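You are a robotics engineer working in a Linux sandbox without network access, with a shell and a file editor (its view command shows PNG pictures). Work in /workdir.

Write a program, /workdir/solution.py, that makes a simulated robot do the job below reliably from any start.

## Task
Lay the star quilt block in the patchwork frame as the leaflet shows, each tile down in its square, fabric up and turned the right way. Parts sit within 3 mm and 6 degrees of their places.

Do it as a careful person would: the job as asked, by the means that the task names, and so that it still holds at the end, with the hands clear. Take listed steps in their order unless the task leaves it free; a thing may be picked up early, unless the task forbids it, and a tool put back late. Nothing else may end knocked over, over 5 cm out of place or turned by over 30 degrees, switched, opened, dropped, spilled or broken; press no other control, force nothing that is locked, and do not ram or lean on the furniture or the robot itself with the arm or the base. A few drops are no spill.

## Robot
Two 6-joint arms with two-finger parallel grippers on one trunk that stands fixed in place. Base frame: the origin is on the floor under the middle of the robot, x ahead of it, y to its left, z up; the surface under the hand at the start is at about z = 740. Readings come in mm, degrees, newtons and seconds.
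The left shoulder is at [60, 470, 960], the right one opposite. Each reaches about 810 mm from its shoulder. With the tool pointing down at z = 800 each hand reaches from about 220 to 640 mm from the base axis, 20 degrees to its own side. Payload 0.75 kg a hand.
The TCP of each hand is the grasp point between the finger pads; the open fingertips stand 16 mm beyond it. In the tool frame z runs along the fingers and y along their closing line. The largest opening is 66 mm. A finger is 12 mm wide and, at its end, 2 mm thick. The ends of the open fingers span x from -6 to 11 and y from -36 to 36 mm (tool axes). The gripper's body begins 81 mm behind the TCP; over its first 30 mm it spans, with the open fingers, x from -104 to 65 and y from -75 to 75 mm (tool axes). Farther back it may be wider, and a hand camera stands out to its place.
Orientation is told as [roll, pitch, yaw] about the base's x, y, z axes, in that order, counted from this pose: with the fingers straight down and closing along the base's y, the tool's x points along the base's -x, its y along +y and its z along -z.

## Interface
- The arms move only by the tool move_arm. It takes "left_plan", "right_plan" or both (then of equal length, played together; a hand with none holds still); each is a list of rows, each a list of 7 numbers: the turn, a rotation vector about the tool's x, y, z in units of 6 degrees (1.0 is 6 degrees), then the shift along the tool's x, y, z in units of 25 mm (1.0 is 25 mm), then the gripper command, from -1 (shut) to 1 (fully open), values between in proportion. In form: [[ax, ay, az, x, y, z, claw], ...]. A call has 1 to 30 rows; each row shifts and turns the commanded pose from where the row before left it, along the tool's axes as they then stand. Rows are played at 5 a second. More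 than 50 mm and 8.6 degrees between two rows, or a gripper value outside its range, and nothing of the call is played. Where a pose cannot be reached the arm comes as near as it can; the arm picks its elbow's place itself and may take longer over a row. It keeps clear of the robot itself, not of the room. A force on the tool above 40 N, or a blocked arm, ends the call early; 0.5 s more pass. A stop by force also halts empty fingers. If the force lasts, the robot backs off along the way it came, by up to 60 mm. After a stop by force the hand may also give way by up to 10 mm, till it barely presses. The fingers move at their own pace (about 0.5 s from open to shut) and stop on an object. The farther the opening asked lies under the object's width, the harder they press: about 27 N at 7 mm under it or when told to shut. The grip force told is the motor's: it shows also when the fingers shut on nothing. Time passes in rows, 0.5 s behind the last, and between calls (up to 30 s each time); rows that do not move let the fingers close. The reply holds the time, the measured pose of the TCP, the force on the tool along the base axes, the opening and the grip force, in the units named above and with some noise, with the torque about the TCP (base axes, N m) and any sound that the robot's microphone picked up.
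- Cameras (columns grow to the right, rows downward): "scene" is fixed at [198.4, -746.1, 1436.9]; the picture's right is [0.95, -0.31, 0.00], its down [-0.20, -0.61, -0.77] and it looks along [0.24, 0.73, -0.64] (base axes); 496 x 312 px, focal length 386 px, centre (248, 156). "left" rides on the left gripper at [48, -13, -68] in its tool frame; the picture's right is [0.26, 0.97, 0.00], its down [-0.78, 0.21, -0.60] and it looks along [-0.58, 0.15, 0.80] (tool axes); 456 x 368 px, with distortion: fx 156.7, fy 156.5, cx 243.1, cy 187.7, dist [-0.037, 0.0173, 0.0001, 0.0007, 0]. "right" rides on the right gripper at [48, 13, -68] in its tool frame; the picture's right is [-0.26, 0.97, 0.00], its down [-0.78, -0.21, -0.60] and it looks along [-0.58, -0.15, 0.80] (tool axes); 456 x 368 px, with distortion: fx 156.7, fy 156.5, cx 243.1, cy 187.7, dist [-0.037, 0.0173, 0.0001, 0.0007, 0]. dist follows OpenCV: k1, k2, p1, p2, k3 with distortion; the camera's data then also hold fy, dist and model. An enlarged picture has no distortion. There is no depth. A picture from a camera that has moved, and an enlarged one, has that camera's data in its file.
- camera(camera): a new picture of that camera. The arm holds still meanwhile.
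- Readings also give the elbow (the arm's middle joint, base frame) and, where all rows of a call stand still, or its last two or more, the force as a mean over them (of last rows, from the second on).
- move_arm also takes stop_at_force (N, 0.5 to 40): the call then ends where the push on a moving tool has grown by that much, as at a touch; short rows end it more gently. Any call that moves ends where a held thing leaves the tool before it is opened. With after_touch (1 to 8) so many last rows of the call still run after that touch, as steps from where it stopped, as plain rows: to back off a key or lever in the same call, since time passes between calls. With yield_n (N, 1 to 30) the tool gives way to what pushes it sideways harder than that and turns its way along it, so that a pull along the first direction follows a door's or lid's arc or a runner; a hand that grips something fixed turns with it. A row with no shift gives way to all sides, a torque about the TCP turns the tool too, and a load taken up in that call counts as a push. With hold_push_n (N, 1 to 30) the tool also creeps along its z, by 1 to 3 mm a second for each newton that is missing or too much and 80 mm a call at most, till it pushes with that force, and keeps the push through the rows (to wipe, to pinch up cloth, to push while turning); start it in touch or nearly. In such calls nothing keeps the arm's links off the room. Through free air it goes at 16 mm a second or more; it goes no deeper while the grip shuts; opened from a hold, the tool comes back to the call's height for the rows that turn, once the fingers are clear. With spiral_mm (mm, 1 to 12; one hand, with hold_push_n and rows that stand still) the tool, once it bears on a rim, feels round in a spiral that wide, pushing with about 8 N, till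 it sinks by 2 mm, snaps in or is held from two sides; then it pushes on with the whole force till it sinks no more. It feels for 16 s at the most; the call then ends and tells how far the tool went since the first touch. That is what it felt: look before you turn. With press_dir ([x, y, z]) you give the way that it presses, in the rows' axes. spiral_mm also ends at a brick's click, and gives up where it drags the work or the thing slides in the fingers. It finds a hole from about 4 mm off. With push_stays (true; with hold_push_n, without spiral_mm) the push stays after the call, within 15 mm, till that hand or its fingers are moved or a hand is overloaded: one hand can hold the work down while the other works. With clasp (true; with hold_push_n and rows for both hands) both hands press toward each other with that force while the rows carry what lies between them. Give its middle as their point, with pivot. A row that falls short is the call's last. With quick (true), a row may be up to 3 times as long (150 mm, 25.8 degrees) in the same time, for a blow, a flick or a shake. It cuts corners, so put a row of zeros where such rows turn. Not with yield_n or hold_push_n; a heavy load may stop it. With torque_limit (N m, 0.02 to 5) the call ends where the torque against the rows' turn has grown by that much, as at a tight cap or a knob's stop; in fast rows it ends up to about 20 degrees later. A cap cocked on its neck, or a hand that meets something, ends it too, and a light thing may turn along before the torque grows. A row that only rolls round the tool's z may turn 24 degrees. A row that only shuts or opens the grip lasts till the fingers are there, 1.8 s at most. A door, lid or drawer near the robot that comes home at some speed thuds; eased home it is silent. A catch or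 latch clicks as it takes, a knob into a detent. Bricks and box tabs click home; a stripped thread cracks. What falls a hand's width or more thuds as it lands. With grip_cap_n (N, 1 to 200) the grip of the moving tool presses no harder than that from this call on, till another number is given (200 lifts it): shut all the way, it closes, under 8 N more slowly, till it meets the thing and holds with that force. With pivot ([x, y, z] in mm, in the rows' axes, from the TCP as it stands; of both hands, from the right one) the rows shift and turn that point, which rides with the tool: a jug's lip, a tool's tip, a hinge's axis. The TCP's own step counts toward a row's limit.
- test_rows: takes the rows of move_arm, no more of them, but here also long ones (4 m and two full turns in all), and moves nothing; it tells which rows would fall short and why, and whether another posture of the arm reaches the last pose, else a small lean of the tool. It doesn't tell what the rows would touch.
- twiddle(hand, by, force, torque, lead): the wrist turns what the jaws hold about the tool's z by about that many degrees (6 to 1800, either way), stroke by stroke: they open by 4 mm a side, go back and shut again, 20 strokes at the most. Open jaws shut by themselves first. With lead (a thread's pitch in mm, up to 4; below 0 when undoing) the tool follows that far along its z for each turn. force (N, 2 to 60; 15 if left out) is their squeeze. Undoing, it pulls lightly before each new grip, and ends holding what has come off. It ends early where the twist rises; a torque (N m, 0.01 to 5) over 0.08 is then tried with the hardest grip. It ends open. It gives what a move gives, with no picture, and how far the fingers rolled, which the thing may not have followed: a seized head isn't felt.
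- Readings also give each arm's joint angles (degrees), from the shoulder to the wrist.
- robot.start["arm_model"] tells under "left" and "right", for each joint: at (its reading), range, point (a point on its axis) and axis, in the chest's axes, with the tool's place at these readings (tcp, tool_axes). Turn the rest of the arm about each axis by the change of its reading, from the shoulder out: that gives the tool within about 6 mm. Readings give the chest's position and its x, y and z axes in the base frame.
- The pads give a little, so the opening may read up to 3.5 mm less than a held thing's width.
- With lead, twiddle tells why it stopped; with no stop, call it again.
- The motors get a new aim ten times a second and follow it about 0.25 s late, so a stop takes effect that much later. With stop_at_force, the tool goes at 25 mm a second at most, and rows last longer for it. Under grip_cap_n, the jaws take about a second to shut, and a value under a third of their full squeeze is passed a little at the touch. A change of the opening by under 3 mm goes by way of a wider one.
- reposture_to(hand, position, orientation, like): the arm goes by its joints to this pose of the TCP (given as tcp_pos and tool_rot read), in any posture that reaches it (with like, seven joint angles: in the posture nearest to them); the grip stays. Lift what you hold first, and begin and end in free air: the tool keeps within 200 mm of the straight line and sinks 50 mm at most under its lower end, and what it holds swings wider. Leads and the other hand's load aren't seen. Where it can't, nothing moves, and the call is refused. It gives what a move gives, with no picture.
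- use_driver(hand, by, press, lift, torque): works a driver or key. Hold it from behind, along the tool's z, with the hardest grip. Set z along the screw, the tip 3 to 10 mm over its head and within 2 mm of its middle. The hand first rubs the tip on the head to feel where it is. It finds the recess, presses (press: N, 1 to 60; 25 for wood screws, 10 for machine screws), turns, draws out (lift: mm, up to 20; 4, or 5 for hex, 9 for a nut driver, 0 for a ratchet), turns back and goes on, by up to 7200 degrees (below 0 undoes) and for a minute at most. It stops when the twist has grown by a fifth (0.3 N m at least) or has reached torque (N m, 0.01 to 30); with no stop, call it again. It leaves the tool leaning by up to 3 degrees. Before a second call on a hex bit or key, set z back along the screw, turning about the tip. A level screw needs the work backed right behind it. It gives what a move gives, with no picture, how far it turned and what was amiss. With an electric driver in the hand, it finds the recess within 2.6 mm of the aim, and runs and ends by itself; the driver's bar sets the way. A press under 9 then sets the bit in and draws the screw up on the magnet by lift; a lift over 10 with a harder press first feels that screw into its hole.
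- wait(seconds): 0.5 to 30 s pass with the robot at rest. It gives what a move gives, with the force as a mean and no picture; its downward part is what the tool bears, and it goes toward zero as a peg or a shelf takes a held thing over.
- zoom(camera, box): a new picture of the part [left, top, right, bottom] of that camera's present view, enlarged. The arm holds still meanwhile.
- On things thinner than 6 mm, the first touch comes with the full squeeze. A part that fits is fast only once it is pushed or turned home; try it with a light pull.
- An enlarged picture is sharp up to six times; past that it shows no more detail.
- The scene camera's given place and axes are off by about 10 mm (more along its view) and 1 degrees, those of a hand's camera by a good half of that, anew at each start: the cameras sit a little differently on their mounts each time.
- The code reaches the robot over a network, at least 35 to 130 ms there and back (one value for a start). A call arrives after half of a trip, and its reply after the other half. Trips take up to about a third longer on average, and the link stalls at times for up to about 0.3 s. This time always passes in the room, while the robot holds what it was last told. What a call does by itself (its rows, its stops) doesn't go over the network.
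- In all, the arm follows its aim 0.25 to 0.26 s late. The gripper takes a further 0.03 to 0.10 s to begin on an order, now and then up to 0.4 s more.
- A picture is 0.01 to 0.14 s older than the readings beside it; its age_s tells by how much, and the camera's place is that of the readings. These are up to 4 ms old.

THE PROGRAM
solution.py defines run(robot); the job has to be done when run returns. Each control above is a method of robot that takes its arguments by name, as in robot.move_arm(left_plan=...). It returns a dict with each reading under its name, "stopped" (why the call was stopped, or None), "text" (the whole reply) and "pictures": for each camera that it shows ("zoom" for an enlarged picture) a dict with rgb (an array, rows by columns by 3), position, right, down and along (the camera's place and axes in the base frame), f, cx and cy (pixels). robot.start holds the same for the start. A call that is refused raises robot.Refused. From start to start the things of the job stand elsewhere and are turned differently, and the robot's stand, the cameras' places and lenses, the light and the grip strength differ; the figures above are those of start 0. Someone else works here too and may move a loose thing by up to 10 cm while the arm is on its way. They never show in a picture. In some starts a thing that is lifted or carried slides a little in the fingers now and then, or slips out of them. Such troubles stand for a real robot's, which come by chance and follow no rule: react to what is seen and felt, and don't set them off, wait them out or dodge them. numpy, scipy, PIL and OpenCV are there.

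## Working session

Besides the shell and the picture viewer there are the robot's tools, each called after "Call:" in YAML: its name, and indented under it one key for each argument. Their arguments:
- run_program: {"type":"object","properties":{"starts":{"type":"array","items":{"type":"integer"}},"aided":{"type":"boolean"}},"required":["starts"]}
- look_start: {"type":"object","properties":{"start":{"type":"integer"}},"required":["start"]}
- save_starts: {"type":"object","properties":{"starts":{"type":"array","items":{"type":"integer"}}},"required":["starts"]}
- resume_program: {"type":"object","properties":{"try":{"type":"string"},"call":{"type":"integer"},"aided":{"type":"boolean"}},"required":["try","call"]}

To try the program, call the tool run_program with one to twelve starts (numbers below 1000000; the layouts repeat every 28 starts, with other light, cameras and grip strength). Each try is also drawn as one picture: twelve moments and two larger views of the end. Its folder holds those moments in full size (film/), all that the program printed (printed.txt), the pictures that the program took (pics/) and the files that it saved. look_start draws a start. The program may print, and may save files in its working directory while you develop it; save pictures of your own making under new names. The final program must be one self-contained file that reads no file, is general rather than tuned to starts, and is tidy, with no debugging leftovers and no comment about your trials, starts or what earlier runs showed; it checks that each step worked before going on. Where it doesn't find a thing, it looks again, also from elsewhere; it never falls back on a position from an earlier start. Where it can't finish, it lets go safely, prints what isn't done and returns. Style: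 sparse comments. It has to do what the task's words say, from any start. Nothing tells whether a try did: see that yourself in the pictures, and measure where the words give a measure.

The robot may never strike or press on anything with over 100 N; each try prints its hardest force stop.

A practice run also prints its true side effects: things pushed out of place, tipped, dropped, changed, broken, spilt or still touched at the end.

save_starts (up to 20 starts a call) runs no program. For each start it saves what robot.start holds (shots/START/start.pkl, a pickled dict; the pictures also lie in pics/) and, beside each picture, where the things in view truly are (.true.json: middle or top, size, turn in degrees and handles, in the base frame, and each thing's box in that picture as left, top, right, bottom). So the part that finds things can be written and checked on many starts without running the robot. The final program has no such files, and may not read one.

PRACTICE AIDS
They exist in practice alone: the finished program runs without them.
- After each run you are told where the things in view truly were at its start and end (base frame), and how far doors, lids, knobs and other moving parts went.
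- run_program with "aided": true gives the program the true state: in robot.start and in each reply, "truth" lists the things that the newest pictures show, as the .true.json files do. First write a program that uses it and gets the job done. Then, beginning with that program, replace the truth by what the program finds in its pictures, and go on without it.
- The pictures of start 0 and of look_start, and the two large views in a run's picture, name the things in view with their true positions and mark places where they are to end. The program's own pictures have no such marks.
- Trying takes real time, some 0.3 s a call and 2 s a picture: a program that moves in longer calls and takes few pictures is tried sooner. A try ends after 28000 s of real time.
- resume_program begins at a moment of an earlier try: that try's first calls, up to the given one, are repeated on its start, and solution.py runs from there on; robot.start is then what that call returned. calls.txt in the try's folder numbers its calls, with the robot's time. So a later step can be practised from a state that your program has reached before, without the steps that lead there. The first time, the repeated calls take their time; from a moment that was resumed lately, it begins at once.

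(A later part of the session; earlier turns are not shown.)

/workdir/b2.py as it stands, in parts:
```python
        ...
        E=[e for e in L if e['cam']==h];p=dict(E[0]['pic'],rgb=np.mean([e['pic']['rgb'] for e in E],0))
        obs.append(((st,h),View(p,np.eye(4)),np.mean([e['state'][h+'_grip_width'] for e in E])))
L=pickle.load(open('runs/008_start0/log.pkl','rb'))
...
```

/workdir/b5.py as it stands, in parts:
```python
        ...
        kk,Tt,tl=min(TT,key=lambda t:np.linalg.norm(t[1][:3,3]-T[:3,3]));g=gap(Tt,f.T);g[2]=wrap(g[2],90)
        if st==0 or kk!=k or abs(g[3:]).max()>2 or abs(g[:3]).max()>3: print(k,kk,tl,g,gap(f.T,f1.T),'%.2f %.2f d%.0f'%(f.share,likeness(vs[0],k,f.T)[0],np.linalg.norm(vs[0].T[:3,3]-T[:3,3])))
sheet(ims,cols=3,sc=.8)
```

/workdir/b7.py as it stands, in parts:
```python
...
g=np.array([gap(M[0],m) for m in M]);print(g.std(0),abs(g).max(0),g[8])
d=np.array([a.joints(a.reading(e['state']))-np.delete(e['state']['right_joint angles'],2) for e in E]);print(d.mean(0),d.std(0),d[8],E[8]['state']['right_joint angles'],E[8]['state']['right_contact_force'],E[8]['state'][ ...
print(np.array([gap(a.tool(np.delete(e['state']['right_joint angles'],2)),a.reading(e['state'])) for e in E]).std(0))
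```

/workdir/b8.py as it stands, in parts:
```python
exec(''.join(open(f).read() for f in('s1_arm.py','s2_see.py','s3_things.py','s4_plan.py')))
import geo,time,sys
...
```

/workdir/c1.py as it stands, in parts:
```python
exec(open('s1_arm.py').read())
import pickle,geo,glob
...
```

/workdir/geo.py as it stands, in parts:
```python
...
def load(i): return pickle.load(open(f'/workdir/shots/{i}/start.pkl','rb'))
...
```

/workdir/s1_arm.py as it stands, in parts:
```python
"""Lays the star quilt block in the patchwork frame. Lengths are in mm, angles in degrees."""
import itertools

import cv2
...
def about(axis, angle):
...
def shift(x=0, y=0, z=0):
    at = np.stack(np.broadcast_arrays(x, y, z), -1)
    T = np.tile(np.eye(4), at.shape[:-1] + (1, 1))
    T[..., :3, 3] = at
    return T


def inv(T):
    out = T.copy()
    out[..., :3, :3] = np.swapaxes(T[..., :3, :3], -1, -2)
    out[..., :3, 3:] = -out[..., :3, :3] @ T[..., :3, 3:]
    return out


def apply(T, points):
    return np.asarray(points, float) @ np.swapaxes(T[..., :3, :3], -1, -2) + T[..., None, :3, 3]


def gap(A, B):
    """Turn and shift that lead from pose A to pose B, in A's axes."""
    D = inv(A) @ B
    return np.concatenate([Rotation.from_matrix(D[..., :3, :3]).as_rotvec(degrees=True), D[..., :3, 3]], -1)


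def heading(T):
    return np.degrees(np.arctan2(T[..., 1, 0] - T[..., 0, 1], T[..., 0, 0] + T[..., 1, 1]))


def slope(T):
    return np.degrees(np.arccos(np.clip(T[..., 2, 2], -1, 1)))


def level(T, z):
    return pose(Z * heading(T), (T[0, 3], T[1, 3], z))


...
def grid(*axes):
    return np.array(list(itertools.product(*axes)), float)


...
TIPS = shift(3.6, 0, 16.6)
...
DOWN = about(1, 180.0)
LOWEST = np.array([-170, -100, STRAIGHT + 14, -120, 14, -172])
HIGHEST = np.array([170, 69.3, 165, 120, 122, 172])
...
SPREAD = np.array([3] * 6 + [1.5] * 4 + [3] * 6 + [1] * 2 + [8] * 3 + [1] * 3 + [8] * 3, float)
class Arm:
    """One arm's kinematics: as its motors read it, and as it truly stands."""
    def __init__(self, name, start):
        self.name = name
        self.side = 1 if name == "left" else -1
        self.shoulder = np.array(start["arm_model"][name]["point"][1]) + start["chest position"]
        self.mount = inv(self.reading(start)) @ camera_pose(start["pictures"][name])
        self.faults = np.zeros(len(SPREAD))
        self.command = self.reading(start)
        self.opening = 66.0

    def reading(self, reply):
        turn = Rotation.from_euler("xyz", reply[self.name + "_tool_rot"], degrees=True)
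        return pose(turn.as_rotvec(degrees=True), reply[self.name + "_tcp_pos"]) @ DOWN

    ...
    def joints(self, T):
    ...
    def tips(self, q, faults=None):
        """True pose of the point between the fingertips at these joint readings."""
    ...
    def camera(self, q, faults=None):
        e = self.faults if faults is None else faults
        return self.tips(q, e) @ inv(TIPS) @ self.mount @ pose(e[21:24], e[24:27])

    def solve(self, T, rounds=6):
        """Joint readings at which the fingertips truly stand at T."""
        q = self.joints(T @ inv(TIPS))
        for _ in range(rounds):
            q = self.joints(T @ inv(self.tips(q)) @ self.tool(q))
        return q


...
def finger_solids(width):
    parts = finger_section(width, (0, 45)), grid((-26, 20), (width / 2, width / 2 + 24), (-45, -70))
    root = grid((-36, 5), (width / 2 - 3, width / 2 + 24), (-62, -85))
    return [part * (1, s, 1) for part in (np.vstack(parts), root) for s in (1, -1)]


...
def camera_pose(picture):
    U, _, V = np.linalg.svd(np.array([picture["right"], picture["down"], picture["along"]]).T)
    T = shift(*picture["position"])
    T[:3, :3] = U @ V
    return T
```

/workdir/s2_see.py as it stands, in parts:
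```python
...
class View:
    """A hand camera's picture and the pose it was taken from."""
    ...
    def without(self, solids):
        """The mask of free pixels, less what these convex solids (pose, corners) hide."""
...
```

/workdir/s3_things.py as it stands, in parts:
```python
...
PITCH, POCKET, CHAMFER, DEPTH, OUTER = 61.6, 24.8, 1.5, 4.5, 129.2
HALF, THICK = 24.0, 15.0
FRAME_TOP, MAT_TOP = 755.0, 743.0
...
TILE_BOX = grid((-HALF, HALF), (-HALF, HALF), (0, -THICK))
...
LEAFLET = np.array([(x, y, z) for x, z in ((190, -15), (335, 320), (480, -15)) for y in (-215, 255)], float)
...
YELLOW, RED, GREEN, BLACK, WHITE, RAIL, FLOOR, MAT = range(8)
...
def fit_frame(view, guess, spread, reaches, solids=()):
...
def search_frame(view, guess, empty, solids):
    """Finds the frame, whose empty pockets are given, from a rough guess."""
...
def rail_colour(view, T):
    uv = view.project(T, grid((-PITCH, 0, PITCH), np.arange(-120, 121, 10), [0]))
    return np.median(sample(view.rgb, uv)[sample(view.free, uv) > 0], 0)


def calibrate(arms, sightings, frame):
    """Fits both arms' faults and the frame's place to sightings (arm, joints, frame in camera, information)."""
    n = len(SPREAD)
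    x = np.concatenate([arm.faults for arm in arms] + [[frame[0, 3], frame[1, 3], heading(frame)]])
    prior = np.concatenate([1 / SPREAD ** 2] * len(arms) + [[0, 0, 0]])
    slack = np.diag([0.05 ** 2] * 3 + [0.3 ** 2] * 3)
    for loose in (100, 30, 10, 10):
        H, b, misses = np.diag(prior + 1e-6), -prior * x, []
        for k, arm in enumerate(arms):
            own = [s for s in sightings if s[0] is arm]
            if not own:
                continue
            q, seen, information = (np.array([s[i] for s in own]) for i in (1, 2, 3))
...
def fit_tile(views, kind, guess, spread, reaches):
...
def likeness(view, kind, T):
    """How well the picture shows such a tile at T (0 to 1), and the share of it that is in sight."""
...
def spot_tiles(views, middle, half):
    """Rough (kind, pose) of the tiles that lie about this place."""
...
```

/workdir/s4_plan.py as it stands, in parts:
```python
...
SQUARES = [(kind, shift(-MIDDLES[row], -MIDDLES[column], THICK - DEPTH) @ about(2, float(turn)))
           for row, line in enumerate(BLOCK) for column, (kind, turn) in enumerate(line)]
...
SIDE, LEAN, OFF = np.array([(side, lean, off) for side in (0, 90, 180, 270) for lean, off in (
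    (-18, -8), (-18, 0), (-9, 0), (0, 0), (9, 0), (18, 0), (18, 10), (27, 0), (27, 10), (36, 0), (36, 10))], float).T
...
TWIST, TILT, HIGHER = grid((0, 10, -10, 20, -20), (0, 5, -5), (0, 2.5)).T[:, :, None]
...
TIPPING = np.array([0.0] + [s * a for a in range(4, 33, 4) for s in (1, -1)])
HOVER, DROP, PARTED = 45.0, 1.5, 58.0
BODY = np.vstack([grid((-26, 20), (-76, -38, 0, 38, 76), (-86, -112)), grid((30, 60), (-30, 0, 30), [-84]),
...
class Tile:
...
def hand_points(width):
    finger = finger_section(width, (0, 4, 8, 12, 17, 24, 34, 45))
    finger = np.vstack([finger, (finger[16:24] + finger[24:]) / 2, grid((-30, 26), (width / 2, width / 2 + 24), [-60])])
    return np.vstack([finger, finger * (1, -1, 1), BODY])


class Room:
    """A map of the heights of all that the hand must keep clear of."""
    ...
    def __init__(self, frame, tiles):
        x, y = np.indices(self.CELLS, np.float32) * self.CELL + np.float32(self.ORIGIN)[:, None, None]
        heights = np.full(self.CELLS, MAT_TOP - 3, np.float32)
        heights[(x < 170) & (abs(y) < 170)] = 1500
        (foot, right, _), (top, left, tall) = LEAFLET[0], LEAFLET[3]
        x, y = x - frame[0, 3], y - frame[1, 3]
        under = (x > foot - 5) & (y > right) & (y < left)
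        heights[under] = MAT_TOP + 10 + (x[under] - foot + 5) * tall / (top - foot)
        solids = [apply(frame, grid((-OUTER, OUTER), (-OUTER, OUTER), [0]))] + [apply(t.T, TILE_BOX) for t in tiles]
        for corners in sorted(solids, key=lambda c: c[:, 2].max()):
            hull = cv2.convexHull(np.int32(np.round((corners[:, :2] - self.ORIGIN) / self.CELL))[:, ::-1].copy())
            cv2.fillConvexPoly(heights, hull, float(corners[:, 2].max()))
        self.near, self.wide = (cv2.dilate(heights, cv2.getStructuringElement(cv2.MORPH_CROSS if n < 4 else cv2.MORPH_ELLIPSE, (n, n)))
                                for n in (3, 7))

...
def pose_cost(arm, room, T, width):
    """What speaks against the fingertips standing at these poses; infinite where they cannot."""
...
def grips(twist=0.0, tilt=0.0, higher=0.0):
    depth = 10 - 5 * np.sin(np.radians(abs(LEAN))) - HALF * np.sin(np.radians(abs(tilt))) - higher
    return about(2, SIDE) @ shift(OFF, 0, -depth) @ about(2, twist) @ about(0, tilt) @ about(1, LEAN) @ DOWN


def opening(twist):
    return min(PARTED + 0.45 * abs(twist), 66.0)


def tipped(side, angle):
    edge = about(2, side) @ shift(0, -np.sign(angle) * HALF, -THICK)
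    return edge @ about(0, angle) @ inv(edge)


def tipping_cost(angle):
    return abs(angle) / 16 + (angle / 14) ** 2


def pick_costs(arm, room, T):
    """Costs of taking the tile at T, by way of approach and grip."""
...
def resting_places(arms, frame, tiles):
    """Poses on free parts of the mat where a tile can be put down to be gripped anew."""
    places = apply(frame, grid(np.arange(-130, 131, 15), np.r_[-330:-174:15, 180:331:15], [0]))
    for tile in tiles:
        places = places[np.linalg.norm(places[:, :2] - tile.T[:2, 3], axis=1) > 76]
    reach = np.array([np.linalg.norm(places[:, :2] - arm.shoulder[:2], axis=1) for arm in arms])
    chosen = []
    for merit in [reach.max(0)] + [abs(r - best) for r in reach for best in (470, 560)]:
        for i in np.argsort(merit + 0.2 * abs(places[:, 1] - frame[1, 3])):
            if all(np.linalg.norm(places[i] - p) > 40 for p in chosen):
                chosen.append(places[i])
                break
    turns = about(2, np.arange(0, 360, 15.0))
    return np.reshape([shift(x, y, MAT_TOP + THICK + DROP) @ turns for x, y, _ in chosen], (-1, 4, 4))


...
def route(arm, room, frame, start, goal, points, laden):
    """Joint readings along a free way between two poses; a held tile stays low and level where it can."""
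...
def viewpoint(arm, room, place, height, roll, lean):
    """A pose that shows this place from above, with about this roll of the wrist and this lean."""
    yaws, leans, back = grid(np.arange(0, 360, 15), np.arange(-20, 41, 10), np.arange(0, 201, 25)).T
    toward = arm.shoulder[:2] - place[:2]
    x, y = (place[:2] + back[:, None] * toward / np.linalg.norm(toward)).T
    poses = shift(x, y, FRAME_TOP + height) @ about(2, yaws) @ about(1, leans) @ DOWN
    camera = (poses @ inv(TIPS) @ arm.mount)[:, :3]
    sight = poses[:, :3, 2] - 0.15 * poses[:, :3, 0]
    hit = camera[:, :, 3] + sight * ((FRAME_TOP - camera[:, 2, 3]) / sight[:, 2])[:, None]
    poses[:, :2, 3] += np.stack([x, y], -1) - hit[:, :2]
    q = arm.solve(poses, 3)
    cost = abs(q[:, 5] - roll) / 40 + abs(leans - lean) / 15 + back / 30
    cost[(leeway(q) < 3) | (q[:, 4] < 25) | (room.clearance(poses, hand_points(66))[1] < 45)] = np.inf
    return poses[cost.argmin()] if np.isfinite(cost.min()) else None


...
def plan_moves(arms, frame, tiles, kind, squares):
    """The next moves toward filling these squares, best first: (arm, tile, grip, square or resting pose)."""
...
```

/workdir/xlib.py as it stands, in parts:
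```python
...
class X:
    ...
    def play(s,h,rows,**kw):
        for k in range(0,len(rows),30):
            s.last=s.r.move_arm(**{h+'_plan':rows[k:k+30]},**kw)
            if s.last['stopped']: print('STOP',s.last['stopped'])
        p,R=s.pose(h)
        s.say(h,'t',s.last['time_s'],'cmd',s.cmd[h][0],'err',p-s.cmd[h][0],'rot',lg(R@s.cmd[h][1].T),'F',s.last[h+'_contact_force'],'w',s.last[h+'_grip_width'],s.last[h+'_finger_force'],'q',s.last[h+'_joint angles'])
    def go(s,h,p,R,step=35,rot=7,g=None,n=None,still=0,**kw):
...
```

```bash
cd /workdir && cat > s5_hand.py <<'E'
# ---------------------------------------------------------------- moving

# How far each joint's command must lead its reading: against gravity, and against friction.
LEAD = np.array([0, -1.25, 0.3, -0.1, -0.55, 0])
FRICTION = np.array([0.2, 0.85, 0.5, 0.25, 0.35, 0.35])
ROW = np.array([6, 6, 6, 25, 25, 25])


class Stopped(Exception):
    """A motion ended before its time."""


def offset(A, B):
    """Turn and shift that lead from pose A to pose B, in the base's axes."""
    return (gap(A, B).reshape(B.shape[:-2] + (2, 3)) @ A[:3, :3].T).reshape(B.shape[:-2] + (6,))


class Hand(Arm):
    """An arm that is driven through the robot's controls."""

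    def __init__(self, robot, name):
        super().__init__(name, robot.start)
        self.robot = robot
        self.note(robot.start)
        self.aim, self.way = self.q, np.zeros(6)
        self.opening, self.parked, self.white = WIDEST, False, None
        self.home = shift(300, 450 * self.side, 940) @ DOWN

    def note(self, reply):
        self.q = self.joints(self.reading(reply))
        self.width, self.angles = reply[self.name + "_grip_width"], reply[self.name + "_joint angles"]
        LOG.append(("note", self.name, reply["time_s"], self.q, getattr(self, "aim", None), self.width, reply[self.name + "_contact_force"], reply[self.name + "_finger_force"], reply.get("stopped"), reply.get("text", "")[-300:]))  #DBG
        if reply.get("stopped"):
            raise Stopped(reply["stopped"])

    @property
    def at(self):
        return self.tips(self.q)

    def send(self, steps):
        rows = [[*map(float, step / ROW), 2 * self.opening / WIDEST - 1] for step in steps]
        self.parked = False
        for k in range(0, len(rows), 30):
            self.note(self.robot.move_arm(**{self.name + "_plan": rows[k:k + 30]}))

    def play(self, *legs):
        """Leads the command along these paths of the joints."""
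        rows = []
        for leg in legs:
            path = np.clip(np.vstack([self.aim, leg]), LOWEST - 2.5, HIGHEST + (2, 0.6, 2, 2, 2, 2))
            steps = gap(self.tool(path[:-1]), self.tool(path[1:]))
            effort = np.r_[0, np.cumsum(np.max([*np.linalg.norm(steps.reshape(-1, 2, 3), axis=2).T / [[7], [28]],
                                                abs(np.diff(path, axis=0)).max(1) / 9], 0))]
            ticks = np.linspace(0, effort[-1], int(effort[-1]) + 2)
            poses = self.tool(np.stack([np.interp(ticks, effort, joint) for joint in path.T], -1))
            rows += list(gap(poses[:-1], poses[1:]))
            self.aim = path[-1]
        self.send(rows)

    def travel(self, path):
        aims = []
        for before, q in zip([self.q, *path], path):
            self.way = np.where(abs(q - before) > 0.02, np.sign(q - before), self.way)
            aims.append(q + LEAD + FRICTION * self.way)
        self.play(aims)

    def step(self, dq, kick):
        """Turns the joints by dq; those that change their way first get over this much of their friction."""
        turned = (np.sign(dq) != self.way) & (abs(dq) > FRICTION / 4)
        self.way = np.where(turned, np.sign(dq), self.way)
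        start = self.aim + turned * self.way * 2 * FRICTION * kick
        self.aim = np.clip(self.aim, -np.inf, np.inf)
        bounded = self.q + LEAD + np.clip(start - self.q - LEAD, -3 * FRICTION, 3 * FRICTION)
        self.play(*([bounded] if kick > 0.5 else []), bounded + dq)

    def slide(self, T):
        self.step(self.solve(T) - self.q, 0.9)

    def settle(self, T, across, upright, rounds=10):
        """Corrects the arm till the fingertips stand at T within these margins; tells whether they do."""
        for k in range(rounds + 1):
            miss = offset(self.at, T)
            ease = 1 + max(k - 4, 0) / 7
            height_fits = abs(miss[5]) < upright * ease
            LOG.append(("miss", k, miss))  #DBG
            if height_fits and np.hypot(*miss[3:5]) < across * ease and abs(miss[2]) < 1.3 * across * ease:
                return True
            if k < rounds:
                J = offset(self.at, self.tips(self.q + np.eye(6) / 10)).T * 10
                weight = np.square([0.4, 0.4, 1, 1, 1, 0.15 if height_fits else 0.6])
                damping = np.square([0.5, 4, 3, 0.5, 0.5, 0.3] if height_fits else [0.5, 1.2, 1.5, 0.5, 0.5, 0.3])
                self.step(np.linalg.solve((J.T * weight) @ J + np.diag(damping), J.T @ (weight * miss)), 0.4)
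        return False

    def rise(self, height):
        goal = shift(z=height) @ self.at
        for _ in range(3):
            if goal[2, 3] - self.at[2, 3] > 6:
                self.slide(goal)

    def grip(self, opening):
        self.opening = opening
        self.send(np.zeros((3, 6)))

    def restart(self, tool):
        """Goes to this pose of the tool by the robot's own way, which makes the command known again."""
        turn = Rotation.from_matrix((tool @ DOWN)[:3, :3]).as_euler("xyz", degrees=True)
        self.aim, self.way = self.joints(tool), np.zeros(6)
        self.note(self.robot.reposture_to(hand=self.name, position=tool[:3, 3].tolist(), orientation=turn.tolist(),
                                          like=list(map(float, self.angles))))

    def recover(self):
        """Backs up and away after a stop."""
        tool = self.tool(self.q)
        up = Z @ tool[:3, :3]
        self.send([np.r_[0, 0, 0, 20 * up]] * 3)
        self.restart(self.tool(np.clip(self.q, LOWEST + 2, HIGHEST - 2)))

    def picture(self):
        """A picture from the arm at rest; it notes the joints that belong to it."""
        for _ in range(3):
            picture = self.robot.camera(camera=self.name)["pictures"][self.name]
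            tool = camera_pose(picture) @ inv(self.mount)
            moved = np.linalg.norm(gap(self.tool(self.q), tool)[3:])
            self.q = self.joints(tool)
            LOG.append(("moved", moved))  #DBG
            if moved < 1:
                break
        return picture

    def find_mount(self):
        self.note(self.robot.wait(seconds=1))
        self.mount = inv(self.tool(self.q)) @ camera_pose(self.robot.camera(camera=self.name)["pictures"][self.name])


E
sed -i '/np.clip(self.aim, -np.inf, np.inf)/d' s5_hand.py
cat > s6_job.py <<'E'
# ---------------------------------------------------------------- the job

# Views of the work: place from the frame's middle (ahead, to the arm's side), height, wrist roll and lean.
SURVEY = ((-50, 20, 150, 30, 10), (-60, 60, 80, 90, 0), (0, 40, 90, 150, 25), (40, 0, 80, 100, 30),
          (-70, -20, 50, 20, -10), (0, 60, 60, -30, 20), (-40, 40, 110, -80, 0), (30, 0, 70, -120, 35),
          (-50, 50, 60, -160, 10), (70, 200, 130, -100, 20), (-70, 200, 130, -50, 0), (0, 270, 150, 0, 10))
WORK_AREA = shift(480, 30, FRAME_TOP)
POCKETS = np.array([seat[:2, 3] for _, seat in SQUARES])


def distance(A, B):
    return np.linalg.norm(A[:3, 3] - B[:3, 3])


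def measure(views, kind, T):
    """The pose of a tile that is thought to lie at T; None if the views show no such tile there."""
    fit = fit_tile(views, kind, T, (6, 6, 10, 10, 10, 6), (5, 3, 2, 1.5))
    score = max(likeness(view, kind, fit.T)[0] for view in views)
    LOG.append(("measure", kind, T, fit.T, fit.share, score, len(views), distance(views[0].T, T)))  #DBG
    if fit.share < 0.5 or score < 0.4 or distance(fit.T, T) > 20:
        return None
    return level(fit.T, fit.T[2, 3]) if slope(fit.T) < 2.5 else fit.T


def clear_views(views, kind, T):
    return sorted((v for v in views if likeness(v, kind, T)[1] > 0.8), key=lambda v: distance(v.T, T))[:3]


class Job:
    def __init__(self, robot):
        self.hands = [Hand(robot, name) for name in ("left", "right")]
        self.hand = self.hands[0]
        self.frame, self.tiles = WORK_AREA, []

    def room(self, but=None):
        return Room(self.frame, [tile for tile in self.tiles if tile is not but])

    def empty(self):
        return [s for s in range(len(SQUARES)) if all(tile.square != s for tile in self.tiles)]

    def park(self):
        if not self.hand.parked:
            if not self.go(self.hand.home):
                self.hand.rise(60)
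                self.hand.restart(self.hand.home @ inv(TIPS))
            self.hand.parked = True

    def use(self, hand):
        if hand is not self.hand:
            self.park()
            self.hand = hand

    def way_to(self, hand, start, goal, tile=None, hold=None):
        points = hand_points(WIDEST) if tile is None else np.vstack([hand_points(2 * HALF), apply(inv(hold), TILE_BOX)])
        return route(hand, self.room(tile), self.frame, start, goal, points, tile is not None)

    def go(self, goal, tile=None, hold=None):
        path = self.way_to(self.hand, self.hand.at, goal, tile, hold)
        if path is not None:
            self.hand.travel(path)
        return path is not None

    def view(self, hand, q, picture, fingers):
        white = np.percentile(picture["rgb"], 88, (0, 1)) if hand.white is None else hand.white
        view = View(picture, hand.camera(q), white)
        view.free = view.without([(hand.tips(q), solid) for solid in fingers] + [(self.frame, LEAFLET)])
        return view

    def look(self, tag=""):
        hand = self.hand
        picture = hand.picture()
        LOG.append(("look", tag, hand.name, hand.q, hand.width, picture, hand.faults, hand.mount, hand.white, self.frame, [(t.kind, t.T, t.square) for t in self.tiles]))  #DBG
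        return self.view(hand, hand.q, picture, finger_solids(hand.width))

    def go_to_see(self, x, y, height, roll, lean):
        hand = self.hand
        goal = viewpoint(hand, self.room(), np.array([x, y]), height, -hand.side * roll, lean)
        return goal is not None and self.go(goal)

    def survey(self):
        """Finds the frame, the arms' faults and the tiles from many views."""
        shots, sightings = [], []
        for hand in self.hands:
            hand.restart(hand.home @ inv(TIPS))
            hand.find_mount()
            hand.parked = True
        for hand in self.hands:
            self.use(hand)
            whites = []
            for ahead, aside, *manner in SURVEY:
                if not self.go_to_see(self.frame[0, 3] + ahead, self.frame[1, 3] + hand.side * aside, *manner):
                    continue
                picture = hand.picture()
                shots.append((hand, hand.q, picture))
                view = self.view(*shots[-1], finger_solids(WIDEST))
                if len(whites) < 5:
                    fit = search_frame(view, self.frame, POCKETS, [])
                else:
                    fit = fit_frame(view, self.frame, (4, 4, 4, 15, 15, 15), (14, 9, 6, 4, 2, 2))
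                LOG.append(("survey", hand.name, hand.q, picture, hand.mount, fit.T, fit.count, fit.share))  #DBG
                if fit.count > 100 and fit.share > 0.5:
                    sightings.append((hand, hand.q, inv(view.T) @ fit.T, fit.information))
                    whites.append(rail_colour(view, fit.T))
                    hand.white = np.median(whites, 0)
                    self.frame, _ = calibrate(self.hands, sightings)
        sightings = []
        for hand, q, picture in shots:
            view = self.view(hand, q, picture, finger_solids(WIDEST))
            fit = fit_frame(view, self.frame, (2, 2, 2, 6, 6, 6), (6, 4, 2, 2))
            if fit.count > 80 and fit.share > 0.5:
                sightings.append((hand, q, inv(view.T) @ fit.T, fit.information))
        self.frame, misses = calibrate(self.hands, sightings)
        say("frame", self.frame[:2, 3], len(shots), len(misses), np.median(misses), misses.max())  #DBG
        self.take_stock([self.view(*shot, finger_solids(WIDEST)) for shot in shots], self.frame[:2, 3], (260, 460))

    def take_stock(self, views, middle, half):
        """Brings the list of loose tiles about this place up to date."""
        for tile in list(self.tiles):
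            if tile.square is None and (abs(tile.T[:2, 3] - middle) <= half).all():
                clear = clear_views(views, tile.kind, tile.T)
                if clear:
                    tile.T = measure(clear, tile.kind, tile.T)
                    if tile.T is None:
                        self.tiles.remove(tile)

        def new(kind, T):
            return all(distance(T, t.T) > (36 if t.kind == kind else 14) for t in self.tiles)

        for kind, T in spot_tiles(views, middle, half):
            clear = clear_views(views, kind, T) if new(kind, T) else []
            T = measure(clear, kind, T) if clear else None
            if T is not None and new(kind, T):
                self.tiles.append(Tile(kind, T))
                say("new", kind, T[:3, 3], heading(T), slope(T))  #DBG

    def hunt(self, kind, wanted):
        """Looks over the table till as many tiles of this kind are known as are wanted."""
        for tile in [t for t in self.tiles if t.square is None]:
            tile.failures = min(tile.failures, 2)
        for hand in sorted(self.hands, key=lambda h: h is not self.hand):
            for ahead, aside in ((-60, 230), (70, 230), (0, 40), (-130, 60), (0, 360)):
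                if sum(t.kind == kind for t in self.tiles) >= wanted:
                    return
                self.use(hand)
                place = self.frame[:2, 3] + (ahead, hand.side * aside)
                if self.go_to_see(*place, 130, -40, 10):
                    self.take_stock([self.look("hunt")], place, (150, 150))

    def check_frame(self, view, solids=()):
        """Measures anew where the frame lies, as it slides easily."""
        solids = [(t.T, TILE_BOX) for t in self.tiles if t.T is not None] + list(solids)
        fit = fit_frame(view, self.frame, (0.5, 0.5, 2, 4, 4, 1.5), (6, 4, 2, 1.5), solids)
        LOG.append(("frame", self.frame, fit.T, fit.count, fit.share, fit.doubt))  #DBG
        if fit.count < 25 or fit.share < 0.45:
            return False
        self.frame = level(fit.T, fit.T[2, 3])
        for tile in self.tiles:
            if tile.square is not None:
                tile.T = self.frame @ SQUARES[tile.square][1]
        return True

    def approach(self, hand, tile, grip):
        """The best pose for this grip on the tile and the opening that it needs, or None."""
        costs = pick_costs(hand, self.room(tile), tile.T)[:, grip]
        way = costs.argmin()
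        if np.isfinite(costs[way]):
            return tile.T @ grips(TWIST, TILT, HIGHER)[way, grip], opening(TWIST[way, 0])
        return None

    def release_pose(self, hand, tile, hold, goal):
        """Where the held tile is best let go, for a square or a resting pose; None if out of reach."""
        if np.ndim(goal):
            poses, cost = goal[None], np.zeros(1)
        else:
            turn, side, angle = grid(range(0, 360 if tile.kind == GREEN else 90, 90), (0, 90), TIPPING).T
            poses = shift(z=DEPTH + DROP) @ self.frame @ SQUARES[goal][1] @ about(2, turn) @ tipped(side, angle)
            cost = tipping_cost(angle)
        cost = cost + pose_cost(hand, self.room(tile), poses @ hold, PARTED)
        return poses[cost.argmin()] if np.isfinite(cost.min()) else None

    def possible(self, hand, tile, grip, goal):
        hold = grips()[grip]
        take, release = self.approach(hand, tile, grip), self.release_pose(hand, tile, hold, goal)
        if take is None or release is None:
            return False
        over = shift(z=HOVER) @ take[0]
        return (self.way_to(hand, hand.at if hand is self.hand else hand.home, over) is not None
                and self.way_to(hand, over, shift(z=CARRY) @ release @ hold, tile, hold) is not None)

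    def pick(self, tile, grip):
        """Takes the tile up; tells whether the hand holds it."""
        hand, planned = self.hand, tile.T
        target, hand.opening = self.approach(hand, tile, grip)
        if not self.go(shift(z=HOVER) @ target):
            return False
        hand.slide(shift(z=22) @ target)
        self.take_stock([self.look("pick")], planned[:2, 3], (90, 90))
        take = self.approach(hand, tile, grip) if tile in self.tiles and distance(tile.T, planned) < 10 else None
        if take is not None:
            target, hand.opening = take
            hand.slide(shift(z=16) @ target)
            if hand.settle(shift(z=16) @ target, 1.5, 3):
                hand.slide(target)
                if hand.settle(target, 1.5, 1.5):
                    hand.grip(0)
        holds = hand.opening == 0 and abs(hand.width - 2 * HALF + 1) < 3.5
        say("pick", hand.name, tile.kind, planned[:2, 3], SIDE[grip], LEAN[grip], OFF[grip], "w", hand.width, holds)  #DBG
        if not holds:
            tile.failures += 1
            hand.grip(PARTED)
        hand.rise(target[2, 3] + HOVER - hand.at[2, 3])
        return holds

    def measure_hold(self, view, tile, hold):
        """The fingertips' pose in the held tile's axes, as the picture shows it; None if it shows no tile."""
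        bare = copy.copy(view)
        bare.free = np.ones_like(view.free)
        along = abs(hold[1, 1]) > abs(hold[0, 1])
        spread = (1.5, 12, 1.5, 8, 1.5, 6) if along else (12, 1.5, 1.5, 1.5, 8, 6)
        fit = fit_tile([bare], tile.kind, self.hand.at @ inv(hold), spread, (7, 4, 2, 1.5, 1))
        score = likeness(view, tile.kind, fit.T)[0]
        LOG.append(("hold", hold, inv(fit.T) @ self.hand.at, fit.share, score, fit.doubt))  #DBG
        return inv(fit.T) @ self.hand.at if fit.share > 0.4 and score > 0.3 else None

    def lay(self, tile, hold, goal):
        """Carries the held tile to a square or resting pose and lets it go there."""
        hand, square = self.hand, not np.ndim(goal)
        release = self.release_pose(hand, tile, hold, goal)
        if release is None or not self.go(shift(z=CARRY) @ release @ hold, tile, hold):
            return self.put_down(tile, hold)
        hand.slide(shift(z=14) @ release @ hold)
        for attempt in range(5):
            view = self.look("lay%d" % attempt)
            seen = self.measure_hold(view, tile, hold)
            if seen is None:
                return self.put_down(tile, hold)
            hold = seen
            tile.T = hand.at @ inv(hold)
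            if square:
                self.check_frame(view)
            release = self.release_pose(hand, tile, hold, goal)
            if release is None:
                return self.put_down(tile, hold)
            miss = offset(tile.T, release)
            say("  lay", attempt, "tip %.0f" % slope(release), miss)  #DBG
            if np.hypot(*miss[3:5]) < 1 + attempt / 8 and abs(miss[2]) < 1.3 and abs(miss[5]) < 3.5:
                break
            if attempt == 0:
                hand.settle(shift(z=8) @ release @ hold, 2, 4, 3)
                hand.slide(release @ hold)
            hand.settle(release @ hold, 0.7 if square else 2, 2.5)
            if not square:
                break
        hand.grip(PARTED)
        hand.rise(HOVER)
        if square:
            self.check_seat(tile, goal, self.frame @ SQUARES[goal][1])
        else:
            tile.T, tile.restings = shift(z=-DROP) @ release, tile.restings + 1

    def put_down(self, tile, hold):
        raise RuntimeError("put down")

    def check_seat(self, tile, square, seat):
        tile.T = seat
        view = self.look("seat")
        self.check_frame(view)
        seat = self.frame @ SQUARES[square][1]
        fit = fit_tile([view], tile.kind, seat, (6, 6, 10, 10, 10, 6), (5, 3, 2, 1.5))
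        miss = gap(seat, fit.T)
        say("  seat", square, miss, "%.2f %.2f" % (fit.share, likeness(view, tile.kind, fit.T)[0]))  #DBG
        if np.hypot(*miss[3:5]) < 2.5 and np.hypot(*miss[:2]) < 3.5:
            tile.T, tile.square = seat, square
        else:
            tile.T = fit.T
            tile.failures += 1

    def advance(self, kind, squares):
        """Makes the best move toward filling these squares; tells whether there was one."""
        for hand, tile, grip, goal in plan_moves(self.hands, self.frame, self.tiles, kind, squares):
            if self.possible(hand, tile, grip, goal):
                self.use(hand)
                if self.pick(tile, grip):
                    self.lay(tile, grips()[grip], goal)
                return True
        return False

    def work(self):
        self.survey()
        for _ in range(30):
            empty = self.empty()
            if not empty:
                break
            kind = min(SQUARES[s][0] for s in empty)
            try:
                self.hunt(kind, sum(k == kind for k, _ in SQUARES))
                if not self.advance(kind, [s for s in empty if SQUARES[s][0] == kind]):
                    break
            except Stopped as stop:
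                say("STOP", stop)  #DBG
                self.hand.recover()
                self.hand.grip(PARTED)
        self.park()
        print("empty", self.empty())


def run(robot):
    try:  #DBG
        Job(robot).work()
    finally:  #DBG
        pickle.dump(LOG, open("log.pkl", "wb"))  #DBG
E
cat > s0_dbg.py <<'E'
import pickle  #DBG
LOG = []  #DBG
def say(*a):  #DBG
    import numpy  #DBG
    with numpy.printoptions(precision=1, suppress=True, linewidth=200):  #DBG
        s = " ".join("%.1f" % x if isinstance(x, float) else str(x) for x in a)  #DBG
    LOG.append(("say", s)); open("say.txt", "a").write(s + "\n")  #DBG
E
python3 - <<'E'
import re
def sub(f,a,b,n=1):
    s=open(f).read();assert a in s,(f,a);open(f,'w').write(s.replace(a,b) if n==0 else s.replace(a,b,n))
sub('s1_arm.py','import itertools\n','import copy\nimport itertools\n')
sub('s1_arm.py','''        self.command = self.reading(start)
        self.opening = 66.0
''','')
sub('s4_plan.py','HOVER, DROP, PARTED = 45.0, 1.5, 58.0','HOVER, CARRY, DROP = 45.0, 30.0, 2.0\nPARTED, WIDEST = 58.0, 66.0')
sub('s4_plan.py','0.45 * abs(twist), 66.0)','0.45 * abs(twist), WIDEST)')
sub('s4_plan.py','hand_points(66)','hand_points(WIDEST)')
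sub('s4_plan.py','return abs(angle) / 16 + (angle / 14) ** 2','return 0.5 * (angle != 0) + abs(angle) / 16 + (angle / 14) ** 2')
sub('s4_plan.py','''        self.near, self.wide = (cv2.dilate(heights, cv2.getStructuringElement(cv2.MORPH_CROSS if n < 4 else cv2.MORPH_ELLIPSE, (n, n)))
                                for n in (3, 7))''','''        self.near, self.wide = (cv2.dilate(heights, cv2.getStructuringElement(cv2.MORPH_ELLIPSE, (n, n)))
                                for n in (3, 7))''')
sub('s3_things.py','def calibrate(arms, sightings, frame):','def calibrate(arms, sightings):')
sub('s3_things.py','''    x = np.concatenate([arm.faults for arm in arms] + [[frame[0, 3], frame[1, 3], heading(frame)]])
''','''    frames = np.array([arm.camera(q, 0 * SPREAD) @ seen for arm, q, seen, _ in sightings])
    x = np.r_[np.zeros(n * len(arms)), np.median(frames[:, :2, 3], 0), np.median(heading(frames))]
''')
E
cat > build.sh <<'E'
#!/bin/bash
cd /workdir
if [ "$1" = final ]; then cat s1_arm.py s2_see.py s3_things.py s4_plan.py s5_hand.py s6_job.py | grep -v '#DBG$' > solution.py
else cat s0_dbg.py s1_arm.py s2_see.py s3_things.py s4_plan.py s5_hand.py s6_job.py > solution.py; fi
python3 -c "import solution"
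E
chmod +x build.sh; ./build.sh
cat > c2.py <<'E'
from solution import *
import geo
np.set_printoptions(precision=0,suppress=True,linewidth=200)
s0=geo.load(0)
for F in (shift(482,-30,755),shift(532,20,755),shift(432,120,755)):
  for h in ('left','right'):
    a=Arm(h,s0);room=Room(F,[]);at=shift(300,450*a.side,940)@DOWN
    for x,y,H,r,l in SURVEY:
        T=viewpoint(a,room,F[:2,3]+(x,y*a.side),H,-a.side*r,l)
        if T is None: print('none');continue
        p=route(a,room,F,at,T,hand_points(66),False)
        if F[0,3]>500 or p is None: print(h,a.solve(T),T[:3,3]-F[:3,3],p is not None)
        if p is not None: at=T
E
OMP_NUM_THREADS=1 python3 c2.py
```

```text
left [-47.  44.  49.   5.  79. -33.] [-65.  37. 150.] True
left [-41.  48.  54.   0.  78. -86.] [-56.  82.  80.] True
left [ -38.   37.   77.  -10.   49. -152.] [-35.  76.  90.] True
left [ -29.   54.   49.  -29.   65. -109.] [28. 64. 80.] True
left [-49.  64.  29.   6.  78. -35.] [-52. -12.  50.] True
left [-51.  63.  32.  20.  82.  97.] [-31.  28.  60.] True
left [-45.  56.  33.  -0.  91.  90.] [-59.  39. 110.] True
left [-54.  54.  50.  28.  60. 115.] [-30. -12.  70.] True
left [-47.  41.  73.   3.  56. 162.] [-84.  55.  60.] True
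left [-38.  54.  37.  20.  87.  97.] [ 38. 151. 130.] True
left [-32.  31.  76.  -0.  73.  43.] [-55. 193. 130.] True
left [-17.  52.  34.  -3. 103. -17.] [ 34. 282. 150.] True
right [51. 36. 66. -8. 60. 24.] [-84. -54. 150.] True
right [44. 57. 38. -0. 86. 89.] [-56. -82.  80.] True
right [ 39.  34.  85.  19.  34. 146.] [-45. -93.  90.] True
right [ 32.  61.  35.  27.  69. 116.] [ 27. -64.  80.] True
right [53. 60. 39. -9. 63. 26.] [-57.  13.  50.] True
right [  53.   64.   31.  -19.   78. -109.] [-39. -36.  60.] True
right [  52.   57.   31.   -8.   85. -127.] [-73. -27. 110.] True
right [  57.   47.   69.  -42.   40. -110.] [-49.  -8.  70.] True
right [  50.   47.   62.   -4.   62. -159.] [-84. -55.  60.] True
right [  41.   50.   44.  -19.   80. -107.] [  27. -160.  130.] True
right [ 36.  36.  68.   0.  77. -54.] [ -57. -189.  130.] True
right [24. 39. 57.  0. 84. -6.] [  14. -277.  150.] True
```

Call:
run_program:
  starts: [0]

```text
start 0: the program crashed; ended at 402 s after 372 calls; force stops 0; side effects: block point6 is still touched; picture: runs/014_start0/film.png
truly, at the start (base frame, mm): yellow and black patch tile middle [525.0, 160.0, 750.0], turned -180.0 degrees; red and white patch tile middle [357.0, -209.0, 750.0], turned -78.0 degrees; red and white patch tile middle [507.0, -382.0, 750.0], turned 89.0 degrees; green dotted patch tile middle [340.0, -327.0, 750.0], turned 24.0 degrees; yellow and black patch tile middle [445.0, 160.0, 750.0], turned -90.0 degrees; red and white patch tile middle [445.0, -220.0, 750.0], turned 93.0 degrees; red and white patch tile middle [525.0, 242.0, 750.0], turned -176.0 degrees; green dotted patch tile middle [445.0, 242.0, 750.0], turned 88.0 degrees; yellow and black patch tile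 middle [605.0, -220.0, 750.0], turned 0.0 degrees; red and white patch tile middle [365.0, 242.0, 750.0], turned 89.0 degrees; red and white patch tile middle [668.0, -311.0, 750.0], turned 14.0 degrees; green dotted patch tile middle [605.0, 160.0, 750.0], turned 92.0 degrees; yellow and black patch tile middle [525.0, -220.0, 750.0], turned 177.0 degrees; red and white patch tile middle [607.0, 284.0, 750.0], turned -176.0 degrees; red and white patch tile middle [320.0, 164.0, 750.0], turned -141.0 degrees; green dotted patch tile middle [525.0, -302.0, 750.0], turned 3.0 degrees
truly, at the end (base frame, mm): yellow and black patch tile middle [512.0, 1.0, 758.0], turned 90.0 degrees; red and white patch tile middle [357.0, -209.0, 750.0], turned -78.0 degrees; red and white patch tile middle [507.0, -382.0, 750.0], turned 89.0 degrees; green dotted patch tile middle [340.0, -327.0, 750.0], turned 24.0 degrees; yellow and black patch tile middle [451.0, 1.0, 758.0], turned -180.0 degrees; red and white patch tile middle [445.0, -220.0, 750.0], turned 93.0 degrees; red and white patch tile middle [525.0, 242.0, 750.0], turned -176.0 degrees; green dotted patch tile middle [445.0, 242.0, 750.0], turned 88.0 degrees; yellow and black patch tile middle [512.0, -60.0, 758.0], turned 0.0 degrees; red and white patch tile middle [365.0, 242.0, 750.0], turned 89.0 degrees; red and white patch tile middle [575.0, -59.0, 778.0], turned 9.0 degrees; green dotted patch tile middle [605.0, 160.0, 750.0], turned 92.0 degrees; yellow and black patch tile middle [451.0, -60.0, 758.0], turned -90.0 degrees; red and white patch tile middle [573.0, 2.0, 758.0], turned -90.0 degrees; green dotted patch tile middle [525.0, -302.0, 750.0], turned 3.0 degrees; patchwork frame middle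 [482.0, -29.0, 749.0], turned -90.0 degrees
Traceback (most recent call last):
  File "solution.py", line 1112, in run
    Job(robot).work()
    ~~~~~~~~~~~~~~~^^
  File "solution.py", line 1100, in work
    if not self.advance(kind, [s for s in empty if SQUARES[s][0] == kind]):
           ~~~~~~~~~~~~^^^^^^^^^^^^^^^^^^^^^^^^^^^^^^^^^^^^^^^^^^^^^^^^^^^
  File "solution.py", line 1087, in advance
    self.lay(tile, grips()[grip], goal)
    ~~~~~~~~^^^^^^^^^^^^^^^^^^^^^^^^^^^
  File "solution.py", line 1039, in lay
    return self.put_down(tile, hold)
           ~~~~~~~~~~~~~^^^^^^^^^^^^
  File "solution.py", line 1065, in put_down
    raise RuntimeError("put down")
RuntimeError: put down
```

```bash
cd /workdir && grep -v '^new' runs/014_start0/say.txt; grep -c '^new' runs/014_start0/say.txt; wc -l solution.py; ls runs/014_start0
```

```text
frame [494.  -30.4] 24 22 0.7 1.7
pick right 0 [ 616.5 -221.6] 180.0 9.0 0.0 w 47.1 True
  lay 0 tip 0 [ -0.9   0.5   0.8  -2.8   3.3 -11.5]
  lay 1 tip 0 [-0.4  1.4 -0.2 -1.2 -1.1 -2.2]
  lay 2 tip 0 [-1.2 -0.   0.2 -0.4 -0.5 -0.9]
  seat 6 [-0.1 -1.9  0.2  0.6 -0.7  1.3] 0.79 0.71
pick left 0 [537.7 160.5] 0.0 36.0 0.0 w 46.8 True
  lay 0 tip 0 [-0.5 -0.6  0.4  1.3 -5.2 -7.6]
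  lay 1 tip 0 [ 0.6 -0.   0.4 -1.5  0.6  0.6]
  lay 2 tip 0 [ 0.4 -0.9 -0.5 -2.3  0.5  0.6]
  lay 3 tip 0 [ 0.3 -1.1  0.3 -1.2  0.3  0.8]
  seat 5 [ 0.4 -2.  -0.4 -0.3 -0.2 -0.7] 0.53 0.69
pick left 0 [457.3 161. ] 0.0 9.0 0.0 w 58.0 False
pick right 0 [ 536.1 -221.7] 270.0 0.0 0.0 w 46.8 True
  lay 0 tip 0 [  0.2   0.1  -0.6  -3.    0.9 -15.7]
  lay 1 tip 0 [ 0.3 -0.3  0.  -1.  -0.  -1.4]
  seat 10 [-0.9 -1.9  0.6  0.  -0.6 -1.3] 0.81 0.69
pick left 0 [509.4 139. ] 270.0 9.0 0.0 w 46.8 True
  lay 0 tip 0 [ -1.   -0.7  -1.   -1.8  -7.  -11.6]
  lay 1 tip 0 [ 0.2 -0.1  0.4 -0.9  0.8  2.5]
  lay 2 tip 0 [-0.7  0.1  0.2 -1.3 -0.1 -2.1]
  lay 3 tip 0 [-0.2  0.   0.  -1.6  1.2 -2.7]
  lay 4 tip 0 [-0.3 -0.5 -0.3 -1.8 -1.   0.9]
  seat 9 [ 3.6 -0.5  0.4 -0.6 -0.3  1.1] 0.71 0.70
pick left 0 [464.    0.4] 270.0 9.0 0.0 w 46.7 True
  lay 0 tip 0 [-6.5 -0.3 -0.  -0.5 -4.4 -2. ]
  lay 1 tip 0 [ 0.9 -0.   0.2 -1.3  0.4  1.5]
  lay 2 tip 0 [ 0.5  0.8  0.2 -0.4  0.6 -0.9]
  seat 9 [-0.3  0.1  0.  -0.5  0.2 -0.8] 0.68 0.70
pick left 1 [620.7 284.4] 90.0 36.0 10.0 w 47.4 True
  lay 0 tip 8 [-0.9 -1.1 -0.3  0.  -5.9 -4.1]
  lay 1 tip 8 [-1.   0.  -0.3 -0.8 -1.8  0.5]
  lay 2 tip 8 [-1.3 -0.1 -0.7 -1.  -1.5 -0.8]
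  lay 3 tip 8 [-0.9 -0.9 -0.1 -1.9 -1.4 -1.8]
  lay 4 tip 8 [-2.5 -0.3 -0.4 -0.2 -2.   1.3]
  seat 1 [ 2.3 -1.6 -0.3  0.1 -0.  -0.2] 0.81 0.76
pick right 1 [ 680.6 -313.1] 0.0 27.0 0.0 w 49.7 True
17
1114 solution.py
calls.txt
film
film.png
log.pkl
pics
printed.txt
say.txt
solution.py
```

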